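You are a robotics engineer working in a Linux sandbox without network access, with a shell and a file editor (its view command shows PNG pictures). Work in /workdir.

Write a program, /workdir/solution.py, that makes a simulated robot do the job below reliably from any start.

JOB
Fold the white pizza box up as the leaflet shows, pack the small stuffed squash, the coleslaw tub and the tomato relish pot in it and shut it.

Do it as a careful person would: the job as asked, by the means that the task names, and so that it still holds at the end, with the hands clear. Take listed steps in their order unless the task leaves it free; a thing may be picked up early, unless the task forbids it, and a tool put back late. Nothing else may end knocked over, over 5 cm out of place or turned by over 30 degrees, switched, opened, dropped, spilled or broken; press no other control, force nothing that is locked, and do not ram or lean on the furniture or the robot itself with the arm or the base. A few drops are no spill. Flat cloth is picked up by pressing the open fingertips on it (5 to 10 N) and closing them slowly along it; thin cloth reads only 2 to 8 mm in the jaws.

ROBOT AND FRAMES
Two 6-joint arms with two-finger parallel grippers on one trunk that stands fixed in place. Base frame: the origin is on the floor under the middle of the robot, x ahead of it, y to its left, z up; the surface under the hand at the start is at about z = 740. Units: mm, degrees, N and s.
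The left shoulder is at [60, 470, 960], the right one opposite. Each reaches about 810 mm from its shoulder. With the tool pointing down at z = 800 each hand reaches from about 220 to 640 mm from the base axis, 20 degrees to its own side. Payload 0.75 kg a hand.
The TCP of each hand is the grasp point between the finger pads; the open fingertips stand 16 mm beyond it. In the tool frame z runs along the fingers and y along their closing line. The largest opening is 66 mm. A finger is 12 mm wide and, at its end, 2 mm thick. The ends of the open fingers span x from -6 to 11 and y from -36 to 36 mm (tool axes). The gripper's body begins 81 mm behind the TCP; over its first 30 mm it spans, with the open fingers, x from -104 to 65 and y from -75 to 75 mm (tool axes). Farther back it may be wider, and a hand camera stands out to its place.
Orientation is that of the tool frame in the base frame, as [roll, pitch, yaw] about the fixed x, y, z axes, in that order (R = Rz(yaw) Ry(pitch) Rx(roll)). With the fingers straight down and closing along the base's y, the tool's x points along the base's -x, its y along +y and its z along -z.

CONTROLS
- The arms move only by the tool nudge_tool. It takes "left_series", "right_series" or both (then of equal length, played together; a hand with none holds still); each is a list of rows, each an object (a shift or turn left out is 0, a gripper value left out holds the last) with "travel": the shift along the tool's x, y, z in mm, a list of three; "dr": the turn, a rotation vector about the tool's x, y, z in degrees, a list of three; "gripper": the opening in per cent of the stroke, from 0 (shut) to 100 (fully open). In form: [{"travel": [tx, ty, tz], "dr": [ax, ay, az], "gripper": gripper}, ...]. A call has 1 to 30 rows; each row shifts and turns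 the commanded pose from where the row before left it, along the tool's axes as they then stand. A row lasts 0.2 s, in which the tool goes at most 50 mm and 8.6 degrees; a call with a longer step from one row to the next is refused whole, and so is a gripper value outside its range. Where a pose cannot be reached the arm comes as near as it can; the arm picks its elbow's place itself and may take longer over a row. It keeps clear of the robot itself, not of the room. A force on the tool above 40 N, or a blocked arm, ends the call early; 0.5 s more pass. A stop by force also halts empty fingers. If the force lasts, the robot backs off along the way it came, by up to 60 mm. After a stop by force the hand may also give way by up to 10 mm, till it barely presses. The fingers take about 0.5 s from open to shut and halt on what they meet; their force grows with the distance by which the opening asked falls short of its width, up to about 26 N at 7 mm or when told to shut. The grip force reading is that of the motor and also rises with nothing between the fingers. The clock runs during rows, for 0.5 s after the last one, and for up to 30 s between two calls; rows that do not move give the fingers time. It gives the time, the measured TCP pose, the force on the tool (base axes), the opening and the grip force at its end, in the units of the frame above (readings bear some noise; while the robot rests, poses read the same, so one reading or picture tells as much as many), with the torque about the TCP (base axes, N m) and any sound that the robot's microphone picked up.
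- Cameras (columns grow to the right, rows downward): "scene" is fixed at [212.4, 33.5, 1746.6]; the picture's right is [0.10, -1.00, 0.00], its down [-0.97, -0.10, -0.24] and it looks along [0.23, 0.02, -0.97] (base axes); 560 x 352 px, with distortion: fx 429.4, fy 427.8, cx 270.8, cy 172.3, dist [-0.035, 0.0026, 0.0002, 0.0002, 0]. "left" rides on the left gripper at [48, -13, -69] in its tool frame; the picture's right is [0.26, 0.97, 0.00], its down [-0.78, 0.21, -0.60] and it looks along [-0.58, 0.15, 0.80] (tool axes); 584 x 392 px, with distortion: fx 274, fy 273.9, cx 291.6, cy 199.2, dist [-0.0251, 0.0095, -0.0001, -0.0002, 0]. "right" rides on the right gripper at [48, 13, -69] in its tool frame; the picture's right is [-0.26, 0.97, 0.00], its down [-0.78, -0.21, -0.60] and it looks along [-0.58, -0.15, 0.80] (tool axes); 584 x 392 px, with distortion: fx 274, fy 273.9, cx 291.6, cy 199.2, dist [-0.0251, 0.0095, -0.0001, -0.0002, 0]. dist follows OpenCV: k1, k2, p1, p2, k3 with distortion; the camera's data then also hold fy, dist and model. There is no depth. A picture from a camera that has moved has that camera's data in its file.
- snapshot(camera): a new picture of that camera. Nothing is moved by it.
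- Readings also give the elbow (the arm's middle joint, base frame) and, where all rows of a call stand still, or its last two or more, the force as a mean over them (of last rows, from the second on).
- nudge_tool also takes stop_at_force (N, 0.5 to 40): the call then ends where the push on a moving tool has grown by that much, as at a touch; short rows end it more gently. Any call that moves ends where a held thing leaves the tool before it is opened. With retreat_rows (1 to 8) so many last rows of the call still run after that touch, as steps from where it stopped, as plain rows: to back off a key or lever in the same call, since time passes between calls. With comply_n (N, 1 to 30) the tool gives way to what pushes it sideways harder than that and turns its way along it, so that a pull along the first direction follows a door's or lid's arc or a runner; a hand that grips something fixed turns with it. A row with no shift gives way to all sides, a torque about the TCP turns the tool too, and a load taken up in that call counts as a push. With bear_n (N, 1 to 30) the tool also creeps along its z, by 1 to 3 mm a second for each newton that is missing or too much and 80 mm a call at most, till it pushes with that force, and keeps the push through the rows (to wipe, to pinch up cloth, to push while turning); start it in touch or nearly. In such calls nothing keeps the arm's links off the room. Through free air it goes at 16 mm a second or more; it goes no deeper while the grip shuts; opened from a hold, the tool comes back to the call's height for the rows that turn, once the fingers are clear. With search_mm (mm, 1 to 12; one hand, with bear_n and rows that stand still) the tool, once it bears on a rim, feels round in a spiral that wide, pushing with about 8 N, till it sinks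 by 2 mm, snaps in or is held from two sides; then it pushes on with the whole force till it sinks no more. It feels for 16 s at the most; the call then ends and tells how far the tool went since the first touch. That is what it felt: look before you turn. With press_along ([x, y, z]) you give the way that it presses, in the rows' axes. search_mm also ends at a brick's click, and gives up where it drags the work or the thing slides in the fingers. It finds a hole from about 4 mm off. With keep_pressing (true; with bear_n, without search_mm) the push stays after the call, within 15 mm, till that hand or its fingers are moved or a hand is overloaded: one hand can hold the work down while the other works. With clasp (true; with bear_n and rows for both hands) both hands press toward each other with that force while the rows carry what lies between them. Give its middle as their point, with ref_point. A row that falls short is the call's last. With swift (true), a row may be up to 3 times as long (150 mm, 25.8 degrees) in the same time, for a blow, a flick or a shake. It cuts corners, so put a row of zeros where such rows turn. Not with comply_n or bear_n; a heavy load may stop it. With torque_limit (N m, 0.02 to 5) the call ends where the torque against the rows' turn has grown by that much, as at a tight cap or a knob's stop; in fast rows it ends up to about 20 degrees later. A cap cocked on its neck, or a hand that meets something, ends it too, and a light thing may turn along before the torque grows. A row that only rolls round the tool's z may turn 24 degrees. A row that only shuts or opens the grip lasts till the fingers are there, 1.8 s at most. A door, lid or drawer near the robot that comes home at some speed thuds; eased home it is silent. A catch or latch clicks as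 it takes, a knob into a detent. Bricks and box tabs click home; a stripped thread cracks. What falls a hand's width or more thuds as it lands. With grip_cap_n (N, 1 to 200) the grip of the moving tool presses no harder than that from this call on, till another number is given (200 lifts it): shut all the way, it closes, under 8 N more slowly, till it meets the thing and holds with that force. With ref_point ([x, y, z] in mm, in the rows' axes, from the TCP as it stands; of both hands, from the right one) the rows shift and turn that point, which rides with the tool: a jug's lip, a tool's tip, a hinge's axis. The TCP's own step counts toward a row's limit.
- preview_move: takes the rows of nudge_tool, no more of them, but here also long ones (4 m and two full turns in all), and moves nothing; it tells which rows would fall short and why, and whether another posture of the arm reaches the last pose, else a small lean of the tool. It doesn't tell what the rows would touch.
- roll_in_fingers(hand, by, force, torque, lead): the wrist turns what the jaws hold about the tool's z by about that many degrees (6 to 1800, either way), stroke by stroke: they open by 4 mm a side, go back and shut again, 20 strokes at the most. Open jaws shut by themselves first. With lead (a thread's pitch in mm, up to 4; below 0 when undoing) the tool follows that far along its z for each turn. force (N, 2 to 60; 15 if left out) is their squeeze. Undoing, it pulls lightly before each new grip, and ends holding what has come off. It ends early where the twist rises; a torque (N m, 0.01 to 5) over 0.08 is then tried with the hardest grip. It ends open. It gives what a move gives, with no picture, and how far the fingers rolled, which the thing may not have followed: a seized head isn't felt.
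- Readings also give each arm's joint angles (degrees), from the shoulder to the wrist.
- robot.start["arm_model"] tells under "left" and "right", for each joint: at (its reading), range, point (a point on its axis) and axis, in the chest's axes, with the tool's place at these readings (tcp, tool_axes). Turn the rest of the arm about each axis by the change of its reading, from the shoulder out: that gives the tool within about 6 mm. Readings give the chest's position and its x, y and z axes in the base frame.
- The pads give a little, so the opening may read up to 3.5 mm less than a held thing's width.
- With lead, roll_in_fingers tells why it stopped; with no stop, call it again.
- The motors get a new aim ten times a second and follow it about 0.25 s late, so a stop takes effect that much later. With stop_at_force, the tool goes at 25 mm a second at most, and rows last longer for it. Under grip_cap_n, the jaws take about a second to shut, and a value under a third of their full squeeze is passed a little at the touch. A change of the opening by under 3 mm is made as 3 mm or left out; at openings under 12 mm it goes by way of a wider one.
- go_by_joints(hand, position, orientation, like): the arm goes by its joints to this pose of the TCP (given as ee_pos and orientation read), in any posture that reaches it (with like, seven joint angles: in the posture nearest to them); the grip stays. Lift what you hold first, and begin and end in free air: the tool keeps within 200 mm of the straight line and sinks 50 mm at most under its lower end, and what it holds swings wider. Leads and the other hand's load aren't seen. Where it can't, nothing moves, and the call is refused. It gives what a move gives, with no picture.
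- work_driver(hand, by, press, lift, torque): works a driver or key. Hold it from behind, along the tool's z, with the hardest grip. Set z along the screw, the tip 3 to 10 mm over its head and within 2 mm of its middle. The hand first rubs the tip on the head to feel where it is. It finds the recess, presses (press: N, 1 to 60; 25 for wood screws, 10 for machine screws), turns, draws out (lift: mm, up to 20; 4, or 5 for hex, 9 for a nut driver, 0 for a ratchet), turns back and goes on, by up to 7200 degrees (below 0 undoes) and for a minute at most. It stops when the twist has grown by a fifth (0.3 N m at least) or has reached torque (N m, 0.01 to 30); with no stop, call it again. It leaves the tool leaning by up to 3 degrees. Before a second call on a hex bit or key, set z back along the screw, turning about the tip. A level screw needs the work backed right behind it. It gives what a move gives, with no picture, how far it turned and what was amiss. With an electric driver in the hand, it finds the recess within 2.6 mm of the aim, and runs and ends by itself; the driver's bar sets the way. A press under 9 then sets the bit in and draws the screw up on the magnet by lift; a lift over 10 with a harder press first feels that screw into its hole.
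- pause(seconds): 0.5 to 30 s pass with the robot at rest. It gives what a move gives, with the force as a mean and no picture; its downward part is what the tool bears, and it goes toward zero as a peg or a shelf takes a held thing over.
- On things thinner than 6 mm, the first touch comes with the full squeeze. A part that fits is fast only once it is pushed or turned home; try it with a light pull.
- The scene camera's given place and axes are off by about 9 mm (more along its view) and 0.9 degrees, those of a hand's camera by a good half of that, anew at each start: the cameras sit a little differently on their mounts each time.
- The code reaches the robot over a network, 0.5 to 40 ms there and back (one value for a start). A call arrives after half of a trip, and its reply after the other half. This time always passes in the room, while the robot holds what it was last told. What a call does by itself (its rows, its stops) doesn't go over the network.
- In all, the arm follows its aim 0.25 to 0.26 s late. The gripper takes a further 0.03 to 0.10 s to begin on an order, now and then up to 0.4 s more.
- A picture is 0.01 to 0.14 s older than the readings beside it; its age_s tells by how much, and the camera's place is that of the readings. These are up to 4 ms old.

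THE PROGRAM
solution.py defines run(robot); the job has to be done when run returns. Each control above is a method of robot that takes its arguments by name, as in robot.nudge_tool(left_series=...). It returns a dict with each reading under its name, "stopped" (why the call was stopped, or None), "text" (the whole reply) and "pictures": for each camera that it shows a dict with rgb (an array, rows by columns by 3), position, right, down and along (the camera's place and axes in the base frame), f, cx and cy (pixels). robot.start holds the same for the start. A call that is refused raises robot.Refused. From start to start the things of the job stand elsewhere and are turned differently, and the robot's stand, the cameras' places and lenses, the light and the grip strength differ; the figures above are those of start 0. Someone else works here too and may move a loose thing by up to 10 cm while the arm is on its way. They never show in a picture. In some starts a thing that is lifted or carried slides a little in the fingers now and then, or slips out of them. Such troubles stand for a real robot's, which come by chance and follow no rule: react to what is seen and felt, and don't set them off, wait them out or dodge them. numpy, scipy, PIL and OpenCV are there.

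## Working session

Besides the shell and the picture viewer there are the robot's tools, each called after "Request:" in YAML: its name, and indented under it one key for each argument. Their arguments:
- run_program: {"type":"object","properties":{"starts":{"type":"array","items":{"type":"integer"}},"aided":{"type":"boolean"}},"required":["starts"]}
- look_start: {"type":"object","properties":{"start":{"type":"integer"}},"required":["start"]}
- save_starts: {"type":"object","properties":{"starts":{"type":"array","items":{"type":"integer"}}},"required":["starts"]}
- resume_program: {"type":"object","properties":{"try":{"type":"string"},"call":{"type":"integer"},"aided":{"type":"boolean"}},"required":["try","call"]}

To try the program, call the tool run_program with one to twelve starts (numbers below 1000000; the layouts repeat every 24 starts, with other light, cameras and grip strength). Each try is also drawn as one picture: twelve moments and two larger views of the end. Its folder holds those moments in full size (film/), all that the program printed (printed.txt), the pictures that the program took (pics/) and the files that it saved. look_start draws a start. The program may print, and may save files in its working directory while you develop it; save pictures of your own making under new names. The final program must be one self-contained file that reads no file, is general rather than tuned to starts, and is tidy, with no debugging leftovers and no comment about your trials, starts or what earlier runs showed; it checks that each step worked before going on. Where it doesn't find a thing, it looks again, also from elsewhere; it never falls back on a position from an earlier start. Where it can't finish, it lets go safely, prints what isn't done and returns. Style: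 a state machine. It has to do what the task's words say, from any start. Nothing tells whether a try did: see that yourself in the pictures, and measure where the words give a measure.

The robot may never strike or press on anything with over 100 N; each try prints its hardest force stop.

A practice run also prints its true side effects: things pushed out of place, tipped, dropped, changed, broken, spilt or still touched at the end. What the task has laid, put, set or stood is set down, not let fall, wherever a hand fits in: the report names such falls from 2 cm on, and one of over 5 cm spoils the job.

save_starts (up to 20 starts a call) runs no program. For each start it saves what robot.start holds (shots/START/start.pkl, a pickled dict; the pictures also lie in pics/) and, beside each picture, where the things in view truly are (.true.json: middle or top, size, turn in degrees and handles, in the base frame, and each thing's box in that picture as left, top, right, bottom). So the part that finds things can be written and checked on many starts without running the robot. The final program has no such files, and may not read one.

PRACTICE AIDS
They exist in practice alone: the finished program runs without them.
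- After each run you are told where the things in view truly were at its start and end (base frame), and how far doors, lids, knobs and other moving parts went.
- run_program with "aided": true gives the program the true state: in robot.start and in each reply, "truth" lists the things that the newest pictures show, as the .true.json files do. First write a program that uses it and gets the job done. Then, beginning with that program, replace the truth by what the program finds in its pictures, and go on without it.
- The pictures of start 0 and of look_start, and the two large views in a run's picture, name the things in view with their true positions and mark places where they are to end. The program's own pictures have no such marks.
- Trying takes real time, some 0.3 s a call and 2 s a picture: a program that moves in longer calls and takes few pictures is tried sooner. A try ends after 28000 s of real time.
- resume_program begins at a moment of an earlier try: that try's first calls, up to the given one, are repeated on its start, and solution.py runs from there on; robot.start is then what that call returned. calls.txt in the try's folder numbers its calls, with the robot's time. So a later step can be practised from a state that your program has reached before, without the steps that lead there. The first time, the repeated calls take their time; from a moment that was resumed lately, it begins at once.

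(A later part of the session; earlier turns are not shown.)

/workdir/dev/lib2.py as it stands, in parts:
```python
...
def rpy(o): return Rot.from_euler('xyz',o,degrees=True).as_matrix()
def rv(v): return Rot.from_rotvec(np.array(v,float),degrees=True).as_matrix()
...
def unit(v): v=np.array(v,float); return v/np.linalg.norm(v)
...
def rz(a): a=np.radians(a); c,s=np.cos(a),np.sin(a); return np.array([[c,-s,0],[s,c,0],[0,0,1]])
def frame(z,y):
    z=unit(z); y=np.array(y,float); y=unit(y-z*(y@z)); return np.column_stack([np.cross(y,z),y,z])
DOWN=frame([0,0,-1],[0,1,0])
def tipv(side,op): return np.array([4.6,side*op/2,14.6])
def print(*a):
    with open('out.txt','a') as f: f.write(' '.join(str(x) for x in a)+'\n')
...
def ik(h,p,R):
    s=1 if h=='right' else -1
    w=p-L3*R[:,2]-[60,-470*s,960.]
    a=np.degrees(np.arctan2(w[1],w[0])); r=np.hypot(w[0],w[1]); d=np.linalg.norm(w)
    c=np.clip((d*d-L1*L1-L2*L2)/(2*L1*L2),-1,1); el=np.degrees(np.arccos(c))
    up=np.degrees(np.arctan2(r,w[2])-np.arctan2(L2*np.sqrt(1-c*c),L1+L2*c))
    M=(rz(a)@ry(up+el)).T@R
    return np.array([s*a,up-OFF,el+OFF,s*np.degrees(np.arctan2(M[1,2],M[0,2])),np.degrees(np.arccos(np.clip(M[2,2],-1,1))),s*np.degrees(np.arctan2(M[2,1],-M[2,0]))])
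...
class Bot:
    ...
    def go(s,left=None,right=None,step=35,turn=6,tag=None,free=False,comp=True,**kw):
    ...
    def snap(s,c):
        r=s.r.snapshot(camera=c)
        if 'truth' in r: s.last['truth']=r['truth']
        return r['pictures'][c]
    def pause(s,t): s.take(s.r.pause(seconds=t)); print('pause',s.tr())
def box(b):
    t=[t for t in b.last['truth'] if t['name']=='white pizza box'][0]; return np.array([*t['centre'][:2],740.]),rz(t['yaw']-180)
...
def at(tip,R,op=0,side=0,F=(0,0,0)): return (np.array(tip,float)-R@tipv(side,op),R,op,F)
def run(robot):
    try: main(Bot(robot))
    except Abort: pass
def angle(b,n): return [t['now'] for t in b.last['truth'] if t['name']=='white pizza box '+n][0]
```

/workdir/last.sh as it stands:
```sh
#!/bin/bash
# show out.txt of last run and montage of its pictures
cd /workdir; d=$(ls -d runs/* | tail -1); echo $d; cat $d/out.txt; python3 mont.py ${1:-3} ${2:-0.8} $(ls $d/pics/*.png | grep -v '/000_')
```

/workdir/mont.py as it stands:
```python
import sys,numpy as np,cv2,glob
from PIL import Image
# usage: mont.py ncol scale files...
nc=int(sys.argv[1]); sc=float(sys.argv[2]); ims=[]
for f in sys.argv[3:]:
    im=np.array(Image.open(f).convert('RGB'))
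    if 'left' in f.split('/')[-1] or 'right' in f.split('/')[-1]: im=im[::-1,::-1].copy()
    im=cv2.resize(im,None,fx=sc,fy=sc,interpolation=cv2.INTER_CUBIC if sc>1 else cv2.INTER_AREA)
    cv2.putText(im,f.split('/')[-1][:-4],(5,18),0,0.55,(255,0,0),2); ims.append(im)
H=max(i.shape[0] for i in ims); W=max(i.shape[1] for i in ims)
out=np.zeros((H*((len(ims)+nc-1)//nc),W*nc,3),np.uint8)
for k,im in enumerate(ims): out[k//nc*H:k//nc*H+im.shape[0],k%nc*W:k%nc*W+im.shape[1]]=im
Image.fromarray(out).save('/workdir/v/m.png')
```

```bash
cd /workdir; ./last.sh
```

```text
runs/023_start12
pinch r e [-0.3 -0.4  4.2] tips [ 407.9 -138.5  765.3] F [-3.3 -2.6  0.9] op 2.0 23.1 right side=79 left side=1 box[513.0, -139.0, 742.0],179.0,0
to120 r e [0.6 0.  4.1] tips [ 362.2 -158.3  762.8] F [-4.1 -3.1  1.3] op 2.0 22.9 right side=118 left side=1 box[452.0, -156.0, 743.0],179.0,1
pause right side=118 box[452.0, -155.0, 743.0],179.0,1
pause right side=118 box[452.0, -155.0, 742.0],179.0,0
open r e [-0.6 -0.5  4.5] tips [ 325.7 -158.1  758.6] [ 363.9 -158.8  771.2] F [ 1.8  3.7 -1.2] op 40.2 0.0 right side=70 box[453.0, -161.0, 742.0],178.0,0
to135 r e [0.3 0.3 4.2] tips [ 368.9 -158.2  762.5] F [-5.2 -3.8  2.4] op 2.0 22.9 right side=132 right front ear=-1 back wall=-1 left side=1 box[452.0, -154.0, 745.0],180.0,1
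load r e [ 2.2 -3.1 -1.7] tips [ 370.7 -161.4  756.6] F [ 4.1  7.1 12.8] op 2.0 23.0 right side=136 right front ear=-2 left side=1 box[453.0, -157.0, 741.0],180.0,0
half r e [ 0.4 -7.5 -5.2] tips [ 368.1 -165.9  754.3] [ 388.2 -166.5  742.3] F [1.6 1.9 5.2] op 23.4 0.2 right side=116 right back ear=-1 right front ear=-1 left side=1 box[464.0, -157.0, 741.0],179.0,0
vert r e [  0.  -14.6 -11. ] tips [ 366.9 -173.   749. ] [ 403.2 -174.2  748. ] F [ 3.1  3.6 -2.5] op 36.3 0.3 right side=78 right back ear=-1 right front ear=-1 box[478.0, -163.0, 741.0],179.0,0
p150 r e [ -1.7 -13.5 -11.2] tips [ 369.4 -172.2  744. ] [ 405.6 -173.2  743. ] F [-2.7 -3.2  2.4] op 36.3 0.2 right side=77 right back ear=-1 right front ear=-1 box[480.0, -163.0, 741.0],178.0,0
p165 r e [ -3.7 -12.9  -6.1] tips [ 370.5 -171.6  743.4] [ 406.  -172.6  742.6] F [-7.7 -7.9 16.8] op 35.5 0.1 right side=78 right back ear=-1 right front ear=-1 box[481.0, -163.0, 741.0],178.0,0
p178 r e [ -3.9 -12.1  -0.8] tips [ 371.8 -170.8  743.2] [ 406.5 -171.8  742.5] F [-6.8 -8.3 25.1] op 34.7 0.0 right side=78 right back ear=-1 right front ear=-1 box[481.0, -162.0, 741.0],178.0,0
back r e [-1.  -0.   3.8] tips [ 349.1 -158.2  769.1] [ 393.2 -158.8  769.2] F [ 3.   3.6 -2.2] op 44.1 0.1 right side=76 right front ear=-1 right back ear=-1 box[482.0, -161.0, 741.0],178.0,0
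free r e [-1.8 -1.1  4.4] tips [ 336.3 -159.2  819.8] [ 380.4 -159.7  819.8] F [ 0.2  0.  -1.9] op 44.1 0.1 right side=76 right front ear=-1 right back ear=-1 box[482.0, -161.0, 741.0],178.0,0
pause right side=76 right front ear=-1 right back ear=-1 box[482.0, -161.0, 741.0],178.0,0
```

```bash
cd /workdir
cat > dev/e14.py <<'EOF'
Z=np.array([0,0,1.])
def main(b):
    b.snap('scene'); d=48.6
    C,B=box(b); out=B@[-1,0,0]; ax=np.cross(out,Z); cr=C+B@[-101.5,0,1.4]; R=frame(-Z,out)
    def E(ph,r=d): t=np.radians(ph); return cr+r*(out*np.cos(t)+Z*np.sin(t))
    r=30
    def P(ph,op,F=(0,0,0)): Q=rv(ax*(ph-90))@R; return (E(ph,r)-Q@tipv(0,0),Q,op,F)
    b.go(right=[P(65,66),P(65,0),P(65,0),P(65,0),P(80,0)],tag='pinch')
    cr=cr+[-60,-20,0]
    b.go(right=[P(80,0)]+[P(x,0) for x in range(84,139,6)],step=20,tag='to138')
    def W(ph,tau,w,V):
        t=np.radians(ph); Q=rv(ax*tau)@R; n=out*np.sin(t)-Z*np.cos(t)
        return at(E(ph,r)+1.4*n,Q,w,1,-Z*V-out*.25*V*np.sin(t)/.707)
    V=32
    b.go(right=[P(138,0,-Z*V-out*.24*V)],tag='load')
    b.go(right=[W(138,45,13,V),W(138,38,16,V),W(138,30,19,V)],tag='half')
    b.go(right=[W(140,15,26,V),W(142,0,30,V)],tag='vert')
    for ph,V in((160,30),(178,30)):
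        b.go(right=[W(ph,0,30,V)],step=3,tag='p%d'%ph)
    b.go(right=[W(160,0,36,15),W(140,0,36,12),W(120,0,40,6),W(100,0,44,0),W(90,0,44,0)],step=5,tag='back')
    b.go(right=[(b.R.goal[0]+out*12+Z*5,None),(b.R.goal[0]+out*12+Z*50,None)],tag='free',free=True)
    b.pause(5)
EOF
cat dev/lib2.py dev/e14.py > solution.py
```

```text
(no output)
```

Request:
resume_program:
  try: "runs/020_start12"
  call: 63
  aided: true

```text
start 12: the program ran to its end; ended at 137 s after 8 calls; force stops 1, the hardest at 40 N; side effects: supper box right side is still touched; picture: runs/024_start12/film.png
truly, at the start (base frame, mm): white pizza box middle [422.0, -164.0, 741.0], turned -180.0 degrees; small stuffed squash middle [593.0, 152.0, 768.0], turned -86.0 degrees; white pizza box inside top [422.0, -165.0, 743.0], turned -180.0 degrees; coleslaw tub middle [473.0, 145.0, 769.0], turned -86.0 degrees; tomato relish pot middle [396.0, 140.0, 765.0], turned -86.0 degrees; cherry cheese board middle [518.0, 147.0, 745.0], turned -86.0 degrees; white pizza box right side middle [296.0, -164.0, 741.0], turned to -0.0 degrees (shut 90.0, open 0.0); white pizza box back wall middle [422.0, -275.0, 741.0], turned to -0.0 degrees (shut 90.0, open 0.0); white pizza box front wall middle [422.0, -53.0, 741.0], turned to -0.0 degrees (shut 90.0, open 0.0); white pizza box right back ear middle [296.0, -275.0, 741.0], turned to 0.0 degrees (shut 90.0, open 0.0); white pizza box right front ear middle [296.0, -52.0, 741.0], turned to -0.0 degrees (shut 90.0, open 0.0); white pizza box wall top middle [421.0, -25.0, 741.0], turned to -0.0 degrees (shut 90.0, open 0.0); white pizza box left side middle [548.0, -163.0, 741.0], turned to 0.0 degrees (shut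 90.0, open 0.0); white pizza box inner wall middle [421.0, 3.0, 741.0], turned to -0.0 degrees (shut 90.0, open 0.0); white pizza box left back ear middle [548.0, -274.0, 741.0], turned to 0.0 degrees (shut 90.0, open 0.0); white pizza box left front ear middle [548.0, -51.0, 741.0], turned to -0.0 degrees (shut 90.0, open 0.0)
truly, at the end (base frame, mm): white pizza box middle [458.0, -156.0, 741.0], turned 180.0 degrees; small stuffed squash middle [593.0, 152.0, 768.0], turned -86.0 degrees; white pizza box inside top [458.0, -157.0, 743.0], turned 180.0 degrees; coleslaw tub middle [473.0, 145.0, 769.0], turned -86.0 degrees; tomato relish pot middle [396.0, 140.0, 765.0], turned -86.0 degrees; white pizza box right side middle [374.0, -155.0, 758.0], turned to 137.8 degrees (shut 90.0, open 0.0); white pizza box right back ear middle [371.0, -266.0, 761.0], turned to -7.7 degrees (shut 90.0, open 0.0); white pizza box right front ear middle [372.0, -43.0, 761.0], turned to -7.5 degrees (shut 90.0, open 0.0); white pizza box back wall middle [457.0, -267.0, 742.0], turned to 0.1 degrees (shut 90.0, open 0.0); white pizza box front wall middle [458.0, -44.0, 742.0], turned to 0.2 degrees (shut 90.0, open 0.0); white pizza box wall top middle [459.0, -16.0, 742.0], turned to -0.0 degrees (shut 90.0, open 0.0); white pizza box inner wall middle [459.0, 11.0, 742.0], turned to 0.0 degrees (shut 90.0, open 0.0); white pizza box left side middle [584.0, -156.0, 742.0], turned to 1.2 degrees (shut 90.0, open 0.0); white pizza box lid middle [456.0, -373.0, 742.0], turned to -0.1 degrees (shut 90.0, open 0.0); white pizza box left back ear middle [583.0, -267.0, 742.0], turned to 0.4 degrees (shut 90.0, open 0.0); white pizza box left front ear middle [584.0, -44.0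, 742.0], turned to 0.4 degrees (shut 90.0, open 0.0)
truly, parts that move: white pizza box right side turns from 90 (shut) to 0 (open) degrees: -0 at the start, -0 to 139.3 on the way, 137.8 at the end; white pizza box back wall turns from 90 (shut) to 0 (open) degrees: -0 at the start, -0.4 to 0.3 on the way, 0.1 at the end; white pizza box front wall turns from 90 (shut) to 0 (open) degrees: -0 at the start, -0 to 0.5 on the way, 0.2 at the end; white pizza box right back ear turns from 90 (shut) to 0 (open) degrees: 0 at the start, -7.8 to 0.2 on the way, -7.7 at the end; white pizza box right front ear turns from 90 (shut) to 0 (open) degrees: -0 at the start, -7.6 to -0 on the way, -7.5 at the end; white pizza box wall top turns from 90 (shut) to 0 (open) degrees: -0 at the start, -0 to -0 on the way, -0 at the end; white pizza box left side turns from 90 (shut) to 0 (open) degrees: 0 at the start, 0 to 1.4 on the way, 1.2 at the end; white pizza box inner wall turns from 90 (shut) to 0 (open) degrees: -0 at the start, -0 to -0 on the way, 0 at the end
```

```bash
cd /workdir; ./last.sh
```

```text
runs/024_start12
pinch r e [-0.6 -0.6  3.4] tips [ 405.9 -138.7  774.3] F [-3.3 -2.7  0.7] op 2.0 23.1 right side=78 left side=1 box[512.0, -137.0, 745.0],179.0,1
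to138 r e [-0.3  0.9  4. ] tips [ 373.6 -157.7  765.3] F [-6.2 -4.5  1.9] op 2.0 22.6 right side=134 left side=1 box[454.0, -153.0, 745.0],179.0,2
load r e [ 1.1 -3.7 -4.7] tips [ 374.8 -162.2  756.7] F [-1.1  4.8 20.2] op 2.0 22.6 right side=139 right back ear=-4 right front ear=-4 left side=1 box[455.0, -157.0, 741.0],180.0,0
half r e [-2.3 -8.6 -9.2] tips [ 369.4 -167.2  754.3] [ 387.7 -167.8  743.2] F [0.7 3.9 9.1] op 21.4 4.1 right side=138 right back ear=-5 right front ear=-5 left side=1 box[455.0, -157.0, 741.0],180.0,0
vert r e [-8.3 -8.9 -9.2] tips [ 364.9 -167.5  752.4] [ 396.  -168.3  751.3] F [-0.9  5.3 11. ] op 31.2 1.6 right side=135 left side=1 box[456.0, -157.0, 741.0],180.0,0
p160 r e [-11.3  -8.3  -2.3] tips [ 366.  -167.3  751.4] [ 398.8 -167.7  750.2] F [-12.8  -9.7  31.6] op 32.8 6.1 right side=139 right back ear=-5 right front ear=-5 left side=1 box[456.0, -157.0, 741.0],180.0,0
STOP stopped in row 3 (right hand): the force on the tool passed its limit at 40 N (the readings are from after the stop); the commanded pose is now the measured one []
```

```bash
cd /workdir; tail -5 runs/023_start12/calls.txt | cut -c1-200
cat > dev/e15.py <<'EOF'
Z=np.array([0,0,1.])
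def main(b):
    b.snap('scene'); d=48.6
    C,B=box(b); out=B@[-1,0,0]; ax=np.cross(out,Z); cr=C+B@[-101.5,0,1.4]; R=frame(-Z,out)
    A=cr-out*52+Z*1.4
    def W(tau,w,V,up=0,o=0,H=0): return at(A+Z*up+out*o,rv(ax*tau)@R,w,-1,-Z*V-out*H)
    b.go(right=[W(3,66,0,70,10),W(3,66,0,10,10),W(3,66,0,6,0)],tag='over',free=True)
    V=26
    b.go(right=[W(3,66,0),W(3,66,V)],tag='load')
    b.go(right=[W(15,62,V,H=2),W(25,52,V,H=5)],tag='105')
    b.go(right=[W(27,47,V,H=6),W(28,42,V,H=6)],tag='128')
    b.go(right=[W(25,37,V,H=6),W(22,33,V,H=5)],tag='150')
    b.go(right=[W(17,30,V,H=3),W(12,27,V+2,H=2)],tag='168')
    b.go(right=[W(4,24,V+4)],tag='177')
    b.go(right=[W(12,27,V),W(22,33,V),W(28,42,V),W(25,52,V),W(15,66,V/2),W(3,66,0)],tag='back')
    b.go(right=[W(3,66,0,6,8),W(3,66,0,70,10)],tag='free',free=True)
    b.pause(5)
EOF
cat dev/lib2.py dev/e15.py > solution.py
```

```text
76 205.4 s nudge_tool
77 207.7 s nudge_tool
78 208.9 s nudge_tool
79 214.4 s pause
80 214.4 s snapshot
```

Request:
resume_program:
  try: "runs/023_start12"
  call: 79
  aided: true

```text
start 12: the program ran to its end; ended at 223 s after 8 calls; force stops 1, the hardest at 44 N; side effects: supper box right side is still touched; picture: runs/025_start12/film.png
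truly, at the start (base frame, mm): white pizza box middle [422.0, -164.0, 741.0], turned -180.0 degrees; small stuffed squash middle [593.0, 152.0, 768.0], turned -86.0 degrees; white pizza box inside top [422.0, -165.0, 743.0], turned -180.0 degrees; coleslaw tub middle [473.0, 145.0, 769.0], turned -86.0 degrees; tomato relish pot middle [396.0, 140.0, 765.0], turned -86.0 degrees; cherry cheese board middle [518.0, 147.0, 745.0], turned -86.0 degrees; white pizza box right side middle [296.0, -164.0, 741.0], turned to -0.0 degrees (shut 90.0, open 0.0); white pizza box back wall middle [422.0, -275.0, 741.0], turned to -0.0 degrees (shut 90.0, open 0.0); white pizza box front wall middle [422.0, -53.0, 741.0], turned to -0.0 degrees (shut 90.0, open 0.0); white pizza box right back ear middle [296.0, -275.0, 741.0], turned to 0.0 degrees (shut 90.0, open 0.0); white pizza box right front ear middle [296.0, -52.0, 741.0], turned to -0.0 degrees (shut 90.0, open 0.0); white pizza box wall top middle [421.0, -25.0, 741.0], turned to -0.0 degrees (shut 90.0, open 0.0); white pizza box left side middle [548.0, -163.0, 741.0], turned to 0.0 degrees (shut 90.0, open 0.0); white pizza box inner wall middle [421.0, 3.0, 741.0], turned to -0.0 degrees (shut 90.0, open 0.0); white pizza box left back ear middle [548.0, -274.0, 741.0], turned to 0.0 degrees (shut 90.0, open 0.0); white pizza box left front ear middle [548.0, -51.0, 741.0], turned to -0.0 degrees (shut 90.0, open 0.0)
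truly, at the end (base frame, mm): white pizza box middle [485.0, -161.0, 741.0], turned 178.0 degrees; small stuffed squash middle [593.0, 152.0, 768.0], turned -86.0 degrees; white pizza box inside top [485.0, -163.0, 743.0], turned 178.0 degrees; coleslaw tub middle [473.0, 145.0, 769.0], turned -86.0 degrees; tomato relish pot middle [396.0, 140.0, 765.0], turned -86.0 degrees; white pizza box right side middle [401.0, -158.0, 759.0], turned to 136.0 degrees (shut 90.0, open 0.0); white pizza box right front ear middle [404.0, -46.0, 761.0], turned to -6.1 degrees (shut 90.0, open 0.0); white pizza box right back ear middle [394.0, -268.0, 761.0], turned to -6.0 degrees (shut 90.0, open 0.0); white pizza box front wall middle [490.0, -50.0, 742.0], turned to 0.1 degrees (shut 90.0, open 0.0); white pizza box back wall middle [480.0, -273.0, 741.0], turned to 0.0 degrees (shut 90.0, open 0.0); white pizza box wall top middle [491.0, -22.0, 742.0], turned to -0.0 degrees (shut 90.0, open 0.0); white pizza box inner wall middle [492.0, 5.0, 742.0], turned to -0.0 degrees (shut 90.0, open 0.0); white pizza box left side middle [611.0, -167.0, 742.0], turned to 0.9 degrees (shut 90.0, open 0.0); white pizza box left front ear middle [616.0, -54.0, 742.0], turned to 0.7 degrees (shut 90.0, open 0.0); white pizza box left back ear middle [606.0, -277.0, 742.0], turned to 0.2 degrees (shut 90.0, open 0.0); white pizza box lid middle [476.0, -378.0, 741.0], turned to 0.0 degrees (shut 90.0, open 0.0)
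truly, parts that move: white pizza box right side turns from 90 (shut) to 0 (open) degrees: -0 at the start, -0 to 143.9 on the way, 136 at the end; white pizza box back wall turns from 90 (shut) to 0 (open) degrees: -0 at the start, -1.2 to 0.1 on the way, 0 at the end; white pizza box front wall turns from 90 (shut) to 0 (open) degrees: -0 at the start, -0 to 0.8 on the way, 0.1 at the end; white pizza box right back ear turns from 90 (shut) to 0 (open) degrees: 0 at the start, -6 to 0.2 on the way, -6 at the end; white pizza box right front ear turns from 90 (shut) to 0 (open) degrees: -0 at the start, -14 to -0 on the way, -6.1 at the end; white pizza box wall top turns from 90 (shut) to 0 (open) degrees: -0 at the start, -0 to -0 on the way, -0 at the end; white pizza box left side turns from 90 (shut) to 0 (open) degrees: 0 at the start, 0 to 1 on the way, 0.9 at the end; white pizza box inner wall turns from 90 (shut) to 0 (open) degrees: -0 at the start, -0 to -0 on the way, -0 at the end
```

```bash
cd /workdir; ./last.sh
```

```text
runs/025_start12
over r e [2.5 3.2 5.3] tips [ 369.2 -153.8  757.5] [ 435.  -155.9  754.1] F [-2.5 -2.   0.4] op 65.9 0.0 right side=76 right front ear=-1 box[482.0, -161.0, 741.0],178.0,0
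load r e [ 1.4  1.1 -0.6] tips [ 368.3 -155.9  745.2] [ 434.1 -157.9  742.6] F [ 5.   4.4 25.5] op 65.9 0.1 right side=76 right front ear=-1 box[484.0, -161.0, 741.0],178.0,0
105 r e [-0.3 -1.2 -1.3] tips [ 385.7 -158.9  762.9] [ 431.8 -160.4  741.9] F [-5.2 -1.1 21.4] op 50.7 0.0 right side=106 right front ear=-1 box[482.0, -162.0, 741.0],178.0,0
128 r e [-0.1 -1.3 -1.4] tips [ 396.  -159.2  760.8] [ 431.8 -160.6  741.7] F [-7.4 -2.  24.1] op 40.6 0.1 right side=127 right front ear=-1 box[482.0, -162.0, 741.0],178.0,0
150 r e [-2.  -1.2  0.1] tips [ 398.7 -159.   756. ] [ 431.4 -160.5  742.3] F [-0.1  2.9 18.7] op 35.5 4.2 right side=139 right front ear=-8 box[482.0, -162.0, 741.0],178.0,0
168 r e [-4.4 -0.6  5.8] tips [ 400.3 -158.7  754.7] [ 429.2 -159.8  748.2] F [-2.5 -1.2 31.8] op 29.6 6.4 right side=144 right front ear=-14 box[482.0, -162.0, 741.0],178.0,0
STOP stopped in row 2 (right hand): the force on the tool passed its limit at 44 N (the readings are from after the stop); the commanded pose is now the measured one []
```

```bash
cd /workdir
cat > dev/e16.py <<'EOF'
Z=np.array([0,0,1.])
def main(b):
    b.snap('scene'); d=40.2; a=66-d-4; name='right lid wing'
    C,B=box(b); out=B@[-1,0,0]; ax=np.cross(out,Z); cr=C+B@[-97.3,-231,1.4]; R=frame(-Z,out)
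    A=cr-out*a+Z*1.4
    def W(tau,w,V,up=0,o=0,H=0,g=None):
        x=at(A+Z*up+out*o,rv(ax*tau)@R,w,-1,-Z*V-out*H); return x if g is None else (x[0],x[1],g,x[3])
    b.go(right=[(b.R.goal[0]+Z*30,None),W(2.5,66,0,90),W(2.5,66,0,10)],free=True)
    b.go(right=[W(2.5,66,0,6)],tag='over',free=True)
    V=26
    b.go(right=[W(2.5,66,0),W(2.5,66,V)],tag='load')
    rest=0
    def wid(tau,h):
        t=np.radians(tau); p=np.array([a+h*np.sin(t),1.4+h*np.cos(t)]); u=np.array([-np.cos(t),np.sin(t)])
        w=-p@u+np.sqrt((p@u)**2-p@p+d*d); e=p+w*u
        return w-.1*h,np.degrees(np.arctan2(e[1],-e[0]))
    for k in range(3):
        h=d*np.sin(np.radians(rest)); w0=wid(2.5,h)[0]
        b.go(right=[W(2.5,w0,V,H=5,g=0)]*4,tag='shut',grip_cap_n=10)
        for T in ((10,20),(29,38)):
            b.go(right=[W(t,wid(t,h)[0],V,H=5,g=0) for t in T],tag='up %.0f %.0f'%wid(T[1],h))
        if k==2: break
        b.go(right=[W(38,66,V),W(38,66,V),W(20,66,V),W(2.5,66,V)],turn=8,tag='down'); rest=angle(b,name)
    b.go(right=[W(t,w,V,H=7,g=0) for t,w in((30,36),(25,30),(20,25),(20,25),(20,25))],tag='squeeze',grip_cap_n=20)
    b.go(right=[W(20,66,V),W(20,66,V),W(3,66,V),W(3,66,0)],tag='down')
    b.go(right=[W(3,66,0,70)],tag='free',free=True)
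EOF
cat dev/lib2.py dev/e16.py > solution.py
```

```text
(no output)
```

Request:
resume_program:
  try: "runs/023_start12"
  call: 79
  aided: true

```text
start 12: the program ran to its end; ended at 243 s after 18 calls; force stops 0; side effects: none; picture: runs/026_start12/film.png
truly, at the start (base frame, mm): white pizza box middle [422.0, -164.0, 741.0], turned -180.0 degrees; small stuffed squash middle [593.0, 152.0, 768.0], turned -86.0 degrees; white pizza box inside top [422.0, -165.0, 743.0], turned -180.0 degrees; coleslaw tub middle [473.0, 145.0, 769.0], turned -86.0 degrees; tomato relish pot middle [396.0, 140.0, 765.0], turned -86.0 degrees; cherry cheese board middle [518.0, 147.0, 745.0], turned -86.0 degrees; white pizza box right side middle [296.0, -164.0, 741.0], turned to -0.0 degrees (shut 90.0, open 0.0); white pizza box back wall middle [422.0, -275.0, 741.0], turned to -0.0 degrees (shut 90.0, open 0.0); white pizza box front wall middle [422.0, -53.0, 741.0], turned to -0.0 degrees (shut 90.0, open 0.0); white pizza box right back ear middle [296.0, -275.0, 741.0], turned to 0.0 degrees (shut 90.0, open 0.0); white pizza box right front ear middle [296.0, -52.0, 741.0], turned to -0.0 degrees (shut 90.0, open 0.0); white pizza box wall top middle [421.0, -25.0, 741.0], turned to -0.0 degrees (shut 90.0, open 0.0); white pizza box left side middle [548.0, -163.0, 741.0], turned to 0.0 degrees (shut 90.0, open 0.0); white pizza box inner wall middle [421.0, 3.0, 741.0], turned to -0.0 degrees (shut 90.0, open 0.0); white pizza box left back ear middle [548.0, -274.0, 741.0], turned to 0.0 degrees (shut 90.0, open 0.0); white pizza box left front ear middle [548.0, -51.0, 741.0], turned to -0.0 degrees (shut 90.0, open 0.0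)
truly, at the end (base frame, mm): white pizza box middle [482.0, -163.0, 742.0], turned 175.0 degrees; small stuffed squash middle [593.0, 152.0, 768.0], turned -86.0 degrees; white pizza box inside top [482.0, -165.0, 743.0], turned 175.0 degrees; coleslaw tub middle [473.0, 145.0, 769.0], turned -86.0 degrees; tomato relish pot middle [396.0, 140.0, 765.0], turned -86.0 degrees; white pizza box right lid wing middle [348.0, -373.0, 742.0], turned to 1.2 degrees (shut 90.0, open 0.0); white pizza box lid middle [464.0, -380.0, 741.0], turned to 0.1 degrees (shut 90.0, open 0.0); white pizza box right back ear middle [365.0, -265.0, 765.0], turned to -1.0 degrees (shut 90.0, open 0.0); white pizza box lid flap middle [456.0, -481.0, 742.0], turned to 0.7 degrees (shut 90.0, open 0.0); white pizza box back wall middle [473.0, -274.0, 742.0], turned to -0.1 degrees (shut 90.0, open 0.0); white pizza box left lid wing middle [580.0, -393.0, 742.0], turned to 1.0 degrees (shut 90.0, open 0.0); white pizza box right side middle [374.0, -154.0, 765.0], turned to 74.5 degrees (shut 90.0, open 0.0); cherry cheese board middle [518.0, 147.0, 745.0], turned -86.0 degrees; white pizza box right front ear middle [383.0, -42.0, 765.0], turned to -1.0 degrees (shut 90.0, open 0.0); white pizza box left back ear middle [599.0, -284.0, 742.0], turned to 0.1 degrees (shut 90.0, open 0.0); white pizza box inner wall middle [496.0, 3.0, 742.0], turned to 0.0 degrees (shut 90.0, open 0.0)
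truly, parts that move: white pizza box right side turns from 90 (shut) to 0 (open) degrees: -0 at the start, -0 to 75.6 on the way, 74.5 at the end; white pizza box back wall turns from 90 (shut) to 0 (open) degrees: -0 at the start, -0.2 to -0 on the way, -0.1 at the end; white pizza box front wall turns from 90 (shut) to 0 (open) degrees: -0 at the start, -0 to 0.1 on the way, 0.1 at the end; white pizza box right back ear turns from 90 (shut) to 0 (open) degrees: 0 at the start, -1 to 0 on the way, -1 at the end; white pizza box right front ear turns from 90 (shut) to 0 (open) degrees: -0 at the start, -1.1 to -0 on the way, -1 at the end; white pizza box wall top turns from 90 (shut) to 0 (open) degrees: -0 at the start, -0 to -0 on the way, 0 at the end; white pizza box left side turns from 90 (shut) to 0 (open) degrees: 0 at the start, 0 to 0.9 on the way, 0.9 at the end; white pizza box inner wall turns from 90 (shut) to 0 (open) degrees: -0 at the start, -0 to -0 on the way, 0 at the end
```

```bash
cd /workdir; ./last.sh
```

```text
runs/026_start12
over r e [-0.4  2.3 -0.5] tips [ 332.3 -384.8  750.9] [ 398.2 -386.7  748.5] F [0.6 0.2 1.4] op 65.9 0.1 right side=76 right front ear=-1 box[482.0, -161.0, 741.0],178.0,0
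load r e [-2.1 -1.2 -0.3] tips [ 331.1 -388.2  745.3] [ 395.7 -390.4  742.5] F [-0.9 -0.2 31.2] op 64.7 0.0 right side=76 right front ear=-1 box[482.0, -161.0, 742.0],178.0,0
shut r e [ 7.2 -1.7 -0.9] tips [ 357.5 -389.2  743.6] [ 392.6 -390.5  742.8] F [ 4.1  0.2 14.4] op 35.1 2.3 right side=75 right front ear=-1 box[480.0, -162.0, 742.0],178.0,0
up 59 33 r e [-2.2 -6.6 -8.2] tips [ 365.1 -394.8  746. ] [ 371.3 -395.1  743.6] F [-1.1 -0.2  3.1] op 6.6 0.4 right side=75 right front ear=-1 box[469.0, -167.0, 741.0],176.0,0
up 54 59 r e [ -2.3  -9.1 -10.6] tips [ 374.8 -397.8  749. ] F [-3.6 -1.1  1.8] op 0.0 2.8 right side=75 right front ear=-1 box[469.0, -167.0, 742.0],176.0,0
down r e [-8.3 -4.4  0.6] tips [ 324.9 -391.   747.1] [ 388.7 -394.1  742.6] F [-4.2 -1.6 20.5] op 64.0 0.1 right side=75 right front ear=-1 box[475.0, -165.0, 742.0],177.0,0
shut r e [ 1.3 -4.5 -0.4] tips [ 350.6 -392.   744.5] [ 387.2 -393.4  742.9] F [-0.6 -1.9  8.4] op 36.7 2.9 right side=75 right front ear=-1 box[475.0, -164.0, 742.0],176.0,0
up 59 33 r e [-2.7 -7.1 -7.9] tips [ 364.9 -395.4  746.3] [ 370.7 -395.6  744. ] F [-3.5 -0.5  1.5] op 6.2 0.1 right side=75 right front ear=-1 box[470.0, -167.0, 742.0],175.0,0
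up 54 60 r e [ -1.9  -7.7 -10.5] tips [ 375.3 -396.4  749. ] F [-4.  -0.8  0.6] op 0.0 4.2 right side=75 right front ear=-1 box[470.0, -167.0, 742.0],175.0,0
down r e [-7.4 -3.6  0.4] tips [ 325.8 -390.2  746.9] [ 389.6 -393.2  742.4] F [-4.5 -1.5 20.8] op 64.0 0.1 left lid wing=1 right side=75 right front ear=-1 box[476.0, -165.0, 742.0],175.0,0
shut r e [ 0.2 -3.6 -0.4] tips [ 349.2 -391.   744.6] [ 386.5 -392.6  742.9] F [-1.7 -0.2  4.4] op 37.4 0.1 left lid wing=1 right side=75 right front ear=-1 box[474.0, -165.0, 742.0],175.0,0
up 59 33 r e [-1.3 -6.8 -8.6] tips [ 367.  -395.1  745.3] [ 371.4 -395.3  743.6] F [-1.9 -0.5  2.2] op 4.7 0.3 left lid wing=1 right side=75 right front ear=-1 box[469.0, -167.0, 742.0],174.0,0
up 54 60 r e [ -3.1  -8.4 -11.2] tips [ 374.2 -397.1  748.3] F [-3.7 -0.8  1.5] op 0.0 10.2 right side=75 right front ear=-1 box[469.0, -167.0, 742.0],174.0,0
squeeze r e [-3.6 -7.2 -4.4] tips [ 382.8 -396.2  742.9] F [-0.6  0.   8.5] op 0.0 10.7 right side=75 right front ear=-1 box[472.0, -166.0, 742.0],174.0,0
down r e [ 0.8 -1.4  1. ] tips [ 333.4 -388.3  747.3] [ 399.2 -390.7  743.7] F [-1.5 -0.8 -2. ] op 65.9 0.1 right lid wing=1 left lid wing=1 right side=74 right front ear=-1 box[482.0, -163.0, 742.0],175.0,0
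free r e [-0.2 -2.  -0.6] tips [ 332.5 -388.9  815.6] [ 398.3 -391.3  812.2] F [-0.7  0.2 -2.3] op 65.9 0.1 right lid wing=1 left lid wing=1 right side=74 right front ear=-1 box[482.0, -163.0, 742.0],175.0,0
```

```bash
cd /workdir; sed -i 's/W(2\.5,/W(-2.3,/g; s/wid(2\.5,/wid(-2.3,/' dev/e16.py; sed -i 's/for T in ((10,20),(29,38))/for T in ((5,12,20),(29,38))/' dev/e16.py; cat dev/lib2.py dev/e16.py > solution.py
```

```text
(no output)
```

Request:
resume_program:
  try: "runs/023_start12"
  call: 79
  aided: true

```text
start 12: the program crashed; ended at 237 s after 14 calls; force stops 0; side effects: supper box lid is still touched; supper box right dust is still touched; picture: runs/027_start12/film.png
truly, at the start (base frame, mm): white pizza box middle [422.0, -164.0, 741.0], turned -180.0 degrees; small stuffed squash middle [593.0, 152.0, 768.0], turned -86.0 degrees; white pizza box inside top [422.0, -165.0, 743.0], turned -180.0 degrees; coleslaw tub middle [473.0, 145.0, 769.0], turned -86.0 degrees; tomato relish pot middle [396.0, 140.0, 765.0], turned -86.0 degrees; cherry cheese board middle [518.0, 147.0, 745.0], turned -86.0 degrees; white pizza box right side middle [296.0, -164.0, 741.0], turned to -0.0 degrees (shut 90.0, open 0.0); white pizza box back wall middle [422.0, -275.0, 741.0], turned to -0.0 degrees (shut 90.0, open 0.0); white pizza box front wall middle [422.0, -53.0, 741.0], turned to -0.0 degrees (shut 90.0, open 0.0); white pizza box right back ear middle [296.0, -275.0, 741.0], turned to 0.0 degrees (shut 90.0, open 0.0); white pizza box right front ear middle [296.0, -52.0, 741.0], turned to -0.0 degrees (shut 90.0, open 0.0); white pizza box wall top middle [421.0, -25.0, 741.0], turned to -0.0 degrees (shut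 90.0, open 0.0); white pizza box left side middle [548.0, -163.0, 741.0], turned to 0.0 degrees (shut 90.0, open 0.0); white pizza box inner wall middle [421.0, 3.0, 741.0], turned to -0.0 degrees (shut 90.0, open 0.0); white pizza box left back ear middle [548.0, -274.0, 741.0], turned to 0.0 degrees (shut 90.0, open 0.0); white pizza box left front ear middle [548.0, -51.0, 741.0], turned to -0.0 degrees (shut 90.0, open 0.0)
truly, at the end (base frame, mm): white pizza box middle [486.0, -161.0, 742.0], turned 178.0 degrees; small stuffed squash middle [593.0, 152.0, 768.0], turned -86.0 degrees; white pizza box inside top [486.0, -163.0, 743.0], turned 178.0 degrees; coleslaw tub middle [473.0, 145.0, 769.0], turned -86.0 degrees; tomato relish pot middle [396.0, 140.0, 765.0], turned -86.0 degrees; white pizza box right lid wing middle [385.0, -378.0, 760.0], turned to 103.0 degrees (shut 90.0, open 0.0); white pizza box lid middle [478.0, -379.0, 741.0], turned to 0.1 degrees (shut 90.0, open 0.0); white pizza box right back ear middle [374.0, -268.0, 765.0], turned to -1.2 degrees (shut 90.0, open 0.0); white pizza box lid flap middle [474.0, -480.0, 742.0], turned to 0.3 degrees (shut 90.0, open 0.0); white pizza box back wall middle [482.0, -273.0, 742.0], turned to -0.1 degrees (shut 90.0, open 0.0); white pizza box left lid wing middle [594.0, -386.0, 742.0], turned to 0.9 degrees (shut 90.0, open 0.0); white pizza box right side middle [378.0, -157.0, 765.0], turned to 75.3 degrees (shut 90.0, open 0.0); cherry cheese board middle [518.0, 147.0, 745.0], turned -86.0 degrees; white pizza box left back ear middle [608.0, -277.0, 742.0], turned to 0.2 degrees (shut 90.0, open 0.0); white pizza box right front ear middle [382.0, -45.0, 765.0], turned to -1.1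 degrees (shut 90.0, open 0.0); white pizza box inner wall middle [492.0, 5.0, 742.0], turned to -0.0 degrees (shut 90.0, open 0.0)
truly, parts that move: white pizza box right side turns from 90 (shut) to 0 (open) degrees: -0 at the start, -0 to 75.6 on the way, 75.3 at the end; white pizza box back wall turns from 90 (shut) to 0 (open) degrees: -0 at the start, -0.1 to -0 on the way, -0.1 at the end; white pizza box front wall turns from 90 (shut) to 0 (open) degrees: -0 at the start, -0 to 0.1 on the way, 0.1 at the end; white pizza box right back ear turns from 90 (shut) to 0 (open) degrees: 0 at the start, -1.2 to 0 on the way, -1.2 at the end; white pizza box right front ear turns from 90 (shut) to 0 (open) degrees: -0 at the start, -1.1 to -0 on the way, -1.1 at the end; white pizza box wall top turns from 90 (shut) to 0 (open) degrees: -0 at the start, -0 to -0 on the way, -0 at the end; white pizza box left side turns from 90 (shut) to 0 (open) degrees: 0 at the start, 0 to 0.9 on the way, 0.9 at the end; white pizza box inner wall turns from 90 (shut) to 0 (open) degrees: -0 at the start, -0 to -0 on the way, -0 at the end
solution.py:125: RuntimeWarning: invalid value encountered in sqrt
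  w=-p@u+np.sqrt((p@u)**2-p@p+d*d); e=p+w*u
Traceback (most recent call last):
  File "solution.py", line 108, in run
    try: main(Bot(robot))
         ~~~~^^^^^^^^^^^^
  File "solution.py", line 131, in main
    b.go(right=[W(t,wid(t,h)[0],V,H=5,g=0) for t in T],tag='up %.0f %.0f'%wid(T[1],h))
    ~~~~^^^^^^^^^^^^^^^^^^^^^^^^^^^^^^^^^^^^^^^^^^^^^^^^^^^^^^^^^^^^^^^^^^^^^^^^^^^^^^
  File "solution.py", line 74, in go
    ser={h:s.arms[h].rows(w,step,turn,comp) for h,w in(('left',left),('right',right)) if w}
           ~~~~~~~~~~~~~~^^^^^^^^^^^^^^^^^^
  File "solution.py", line 52, in rows
    d=rvec(R.T@Q); n=max(1,int(np.ceil(max(np.linalg.norm(P-p)/step,np.linalg.norm(d)/turn,np.linalg.norm(w[3]-f)/6 if len(w)>3 else 0)))); dp=(P-p)/n
                           ~~~^^^^^^^^^^^^^^^^^^^^^^^^^^^^^^^^^^^^^^^^^^^^^^^^^^^^^^^^^^^^^^^^^^^^^^^^^^^^^^^^^^^^^^^^^^^^^^^^^^^^^^^^^^^
ValueError: cannot convert float NaN to integer
```

```bash
cd /workdir; ./last.sh | sed 's/right side=7[0-9] //; s/right front ear=-1 //'
```

```text
runs/027_start12
over r e [-0.7  1.2 -0.9] tips [ 332.  -385.6  745.2] [ 397.8 -388.   748. ] F [0.8 0.2 1.6] op 65.9 0.1 box[482.0, -161.0, 741.0],178.0,0
load r e [-2.5 -1.5 -0.2] tips [ 330.5 -388.6  740.2] [ 395.5 -390.7  742.5] F [-1.1 -0.1 31.5] op 65.1 0.0 box[482.0, -161.0, 742.0],178.0,0
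shut r e [-0.7 -1.6 -0.2] tips [ 337.8 -388.8  740.3] [ 395.8 -390.7  742.4] F [-12.1  -2.5  29.2] op 58.1 8.5 box[482.0, -161.0, 742.0],178.0,0
up 61 20 r e [-0.5 -3.5 -0.7] tips [ 344.  -391.1  761.9] [ 396.3 -392.8  742.6] F [-6.1  0.5 21.2] op 55.8 8.5 right lid wing=33 box[482.0, -161.0, 742.0],178.0,0
up 54 59 r e [-1.7 -4.  -0.9] tips [ 356.3 -392.   774.2] [ 394.5 -393.7  743.3] F [-7.8 -0.4 21.4] op 49.1 7.6 right lid wing=57 box[482.0, -161.0, 742.0],178.0,0
down r e [-3.2 -1.3  0.2] tips [ 329.3 -388.3  740.7] [ 395.1 -390.6  742.7] F [ 1.8  1.  14.4] op 65.9 0.1 right lid wing=25 box[485.0, -161.0, 742.0],178.0,0
shut r e [-0.7 -1.8  0. ] tips [ 344.8 -389.4  740.9] [ 394.3 -390.8  742.5] F [-5.1 -0.7 15.6] op 49.5 9.3 right lid wing=25 box[485.0, -161.0, 742.0],178.0,0
up 52 47 r e [-1.  -3.8 -0.9] tips [ 353.6 -391.9  758.2] [ 394.8 -393.1  742.6] F [-6.4 -0.3 22.2] op 44.1 7.8 right lid wing=57 box[485.0, -161.0, 742.0],178.0,0
up 40 90 r e [-0.4 -4.3 -1.7] tips [ 369.5 -392.8  763.9] [ 395.2 -393.8  743.1] F [-4.3  0.2 17.9] op 33.1 2.2 right lid wing=92 box[485.0, -161.0, 742.0],178.0,0
down r e [-2.5 -1.2  0. ] tips [ 330.2 -388.3  740.5] [ 395.6 -390.5  742.5] F [ 0.5 -0.6 16.2] op 65.5 0.1 right lid wing=45 box[487.0, -161.0, 742.0],178.0,0
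shut r e [ 4.7 -1.8 -0.1] tips [ 364.8 -389.8  741.1] [ 395.1 -390.7  742.5] F [ 0.8 -0.7 16.9] op 30.4 3.8 right lid wing=60 box[486.0, -161.0, 742.0],178.0,0
up 39 71 r e [ 3.  -3.8 -2.9] tips [ 380.5 -392.5  747.6] [ 392.6 -393.   743.2] F [-0.6  0.8 15.3] op 12.9 3.5 right lid wing=103 box[486.0, -161.0, 742.0],178.0,0
```

```bash
cd /workdir
cat > dev/p3.py <<'EOF'
Z=np.array([0,0,1.])
def ang(b,n):
    try: return angle(b,n)
    except IndexError: return -99
class Lever:
    def __init__(s,b,cr,out,side=1,V=26):
        s.b=b; s.cr=cr; s.out=out; s.ax=np.cross(out,Z); s.R=frame(-Z,out*side); s.side=side; s.V=V; s.a=0
    def W(s,tau,w,V=None,up=0,H=0,g=None,a=None):
        V=s.V if V is None else V; A=s.cr-s.out*(s.a if a is None else a)+Z*(1.4+up)
        x=at(A,rv(s.ax*tau)@s.R,w,-s.side,-Z*V-s.out*H); return x if g is None else (x[0],x[1],g,x[3])
    def wid(s,tau,h,d):
        t=np.radians(tau); p=np.array([s.a+h*np.sin(t),1.4+h*np.cos(t)]); u=np.array([-np.cos(t),np.sin(t)])
        return -p@u+np.sqrt((p@u)**2-p@p+d*d)-.1*h
    def land(s,a,tau=-2.3,hi=80,o=0):
        s.a=a; b=s.b; g=b.R.goal[0]
        b.go(right=[(np.r_[g[:2],max(g[2],835)],None),s.W(tau,66,0,hi,a=a-o),s.W(tau,66,0,12,a=a-o)],free=True,turn=8)
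        b.go(right=[s.W(tau,66,0,6)],free=True)
        b.go(right=[s.W(tau,66,0),s.W(tau,66)],tag='load')
    def stroke(s,d,rest,top=38,cap=10,h0=0):
        h=d*np.sin(np.radians(rest))+h0
        s.b.go(right=[s.W(-2.3,s.wid(-2.3,h,d),H=5,g=0)]*4+[s.W(t,s.wid(t,h,d),H=5,g=0) for t in np.linspace(-2.3,top,7)[1:]],turn=8,tag='stroke',grip_cap_n=cap)
    def back(s,top=38,tau=-2.3): s.b.go(right=[s.W(top,66),s.W(top,66),s.W(tau,66)],turn=8,tag='back')
    def close(s,tau,ws,cap=20): s.b.go(right=[s.W(tau,w,H=6) for w in ws],tag='close',grip_cap_n=cap)
    def shift(s,a):
        s.b.go(right=[s.W(3,66,0),s.W(3,66,0,6),s.W(3,66,0,6,a=a)],free=True); s.a=a
        s.b.go(right=[s.W(3,66,0),s.W(3,66)],tag='load')
    def sweep(s,pts): s.b.go(right=[s.W(t,w,H=H) for t,w,H in pts],tag='sweep',grip_cap_n=200)
    def leave(s,pts=()):
        s.b.go(right=[s.W(t,w) for t,w in pts]+[s.W(3,66),s.W(3,66,0),s.W(3,66,0,5,a=s.a-6),s.W(3,66,0,80,a=s.a-6)],turn=8,tag='left',free=True)
def drag(b,to,yaw=0):
    C,B=box(b); R=B@DOWN; T=np.array([*to,740.]); Q=rz(yaw)@DOWN
    def W(C,R,V,up=0): return at(C+Z*(2.8+up),R,66,0,-Z*V)[:2]+(66,-Z*V)
    b.go(right=[W(C,R,0,60),W(C,R,0,8)],free=True)
    b.go(right=[W(C,R,0),W(C,R,9)],tag='load'); b.go(right=[W(T,Q,9)],step=15,tag='drag')
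    b.go(right=[W(T,Q,0),W(T,Q,0,90)],tag='up',free=True)
def side(b,sx,fing):
    C,B=box(b); L=Lever(b,C+B@[101.5*sx,0,1.4],B@[sx,0,0],fing); d=48.6
    L.land(66-d-4); L.stroke(d,0); L.back(); L.stroke(d,22); L.close(38,[38,33,28,23,19,16,16]); L.back(38,3)
    L.shift(40); L.sweep([(15,60,3),(28,50,5),(33,42,6),(35,34,6),(35,28,6),(33,24,6),(30,22,5)]); b.pause(5); L.leave([(35,34),(28,55)])
def ear(b,sx,sy,fing,A=(-35,17),end=150):
    C,B=box(b); O=C+B@[101.5*sx,83.3*sy,2.8]; u=B@[0,sy,0]; v=B@[-sx,0,0]; A=np.array(A,float); P=O+u*A[0]+v*A[1]
    z=-unit(Z-u*np.tan(np.radians(10))+v*np.tan(np.radians(4)))
    def W(th,w,V=20,up=0):
        t=np.radians(th); return at(P+Z*up,frame(z,fing*(u*np.cos(t)+v*np.sin(t))),w,-fing,-Z*V)
    def S(ps,r):
        t=np.radians(ps); e=r*np.array([np.cos(t),np.sin(t)])+3*np.array([np.sin(t),-np.cos(t)])-A
        return W(np.degrees(np.arctan2(e[1],e[0])),min(66,np.linalg.norm(e)))
    g=b.R.goal[0]
    b.go(right=[(np.r_[g[:2],max(g[2],835)],None),W(-55,66,0,80),W(-55,66,0,8)],free=True,turn=8)
    b.go(right=[W(-55,66,0),W(-55,66)],tag='load')
    b.go(right=[W(-20,66),S(20,28),S(45,31),S(70,33),S(90,35)],turn=8,tag='ear90',grip_cap_n=200)
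    b.go(right=[S(105,36),S(120,37),S(135,38)],turn=8,tag='ear135')
    b.go(right=[S(end,38)],tag='earend'); b.pause(3)
    b.go(right=[S(135,38),S(105,36),S(75,33),S(55,31),S(55,31)[:3]+((0,0,0),)],turn=8,tag='back')
    b.go(right=[(b.R.goal[0]+Z*80,None,66)],tag='left',free=True)
EOF
cat > dev/e17.py <<'EOF'
def main(b):
    b.go(right=[(b.R.goal[0]+[-10,0,-20],None)],free=True)
    drag(b,(400,-225)); b.snap('scene')
    side(b,-1,1); b.snap('right'); side(b,1,-1); b.snap('scene')
    ear(b,-1,1,1); b.snap('scene')
EOF
cat dev/lib2.py dev/p3.py dev/e17.py > solution.py
cat > dev/dry.py <<'EOF'
import sys,pickle,json,numpy as np,os
sys.path.insert(0,'/workdir'); os.chdir('/tmp'); open('out.txt','w')
import solution as S
class Fake:
    def __init__(s,c):
        s.start=pickle.load(open('/workdir/shots/12/start.pkl','rb')); s.rd=dict(s.start); s.t=0
        s.rd['truth']=s.start['truth']=[{'name':'white pizza box','centre':[c[0],c[1],741],'yaw':c[2]+180,'tilt':0}]; s.rd['text']=''; s.rd['stopped']=None; s.Q=[]
    def nudge_tool(s,**k):
        for h in('left','right'):
            for r in k.get(h+'_series',[]):
                R=S.rpy(s.rd[h+'_orientation']); assert np.linalg.norm(r['travel'])<50 and np.linalg.norm(r.get('dr',[0]))<8.6,r
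                p=s.rd[h+'_ee_pos']+R@r['travel']; R=R@S.rv(r.get('dr',[0,0,0])); s.rd[h+'_ee_pos']=p; s.rd[h+'_orientation']=S.Rot.from_matrix(R).as_euler('xyz',degrees=True); s.t+=.2; s.Q.append(S.ik(h,p,R))
        s.t+=.5; return s.rd
    def snapshot(s,camera): return {'pictures':{camera:None}}
    def pause(s,seconds): s.t+=seconds; return s.rd
f=Fake([float(x) for x in sys.argv[1:4]]); S.run(f); Q=np.array(f.Q)
print('t',f.t,'qmin',Q.min(0),'qmax',Q.max(0),'maxstep',np.abs(np.diff(Q,axis=0)).max(0)); os.system('grep -B1 LIMIT out.txt | cut -c1-150')
EOF
python3 dev/dry.py 400 -225 0
```

```text
t 84.6000000000004 qmin [ 28.1  10.   66.4 -85.7  21.5 -67.5] qmax [ 50.8  53.  127.2  18.9  78.7  80.5] maxstep [ 3.7  7.2 10.2 30.7  9.9 32.9]
```

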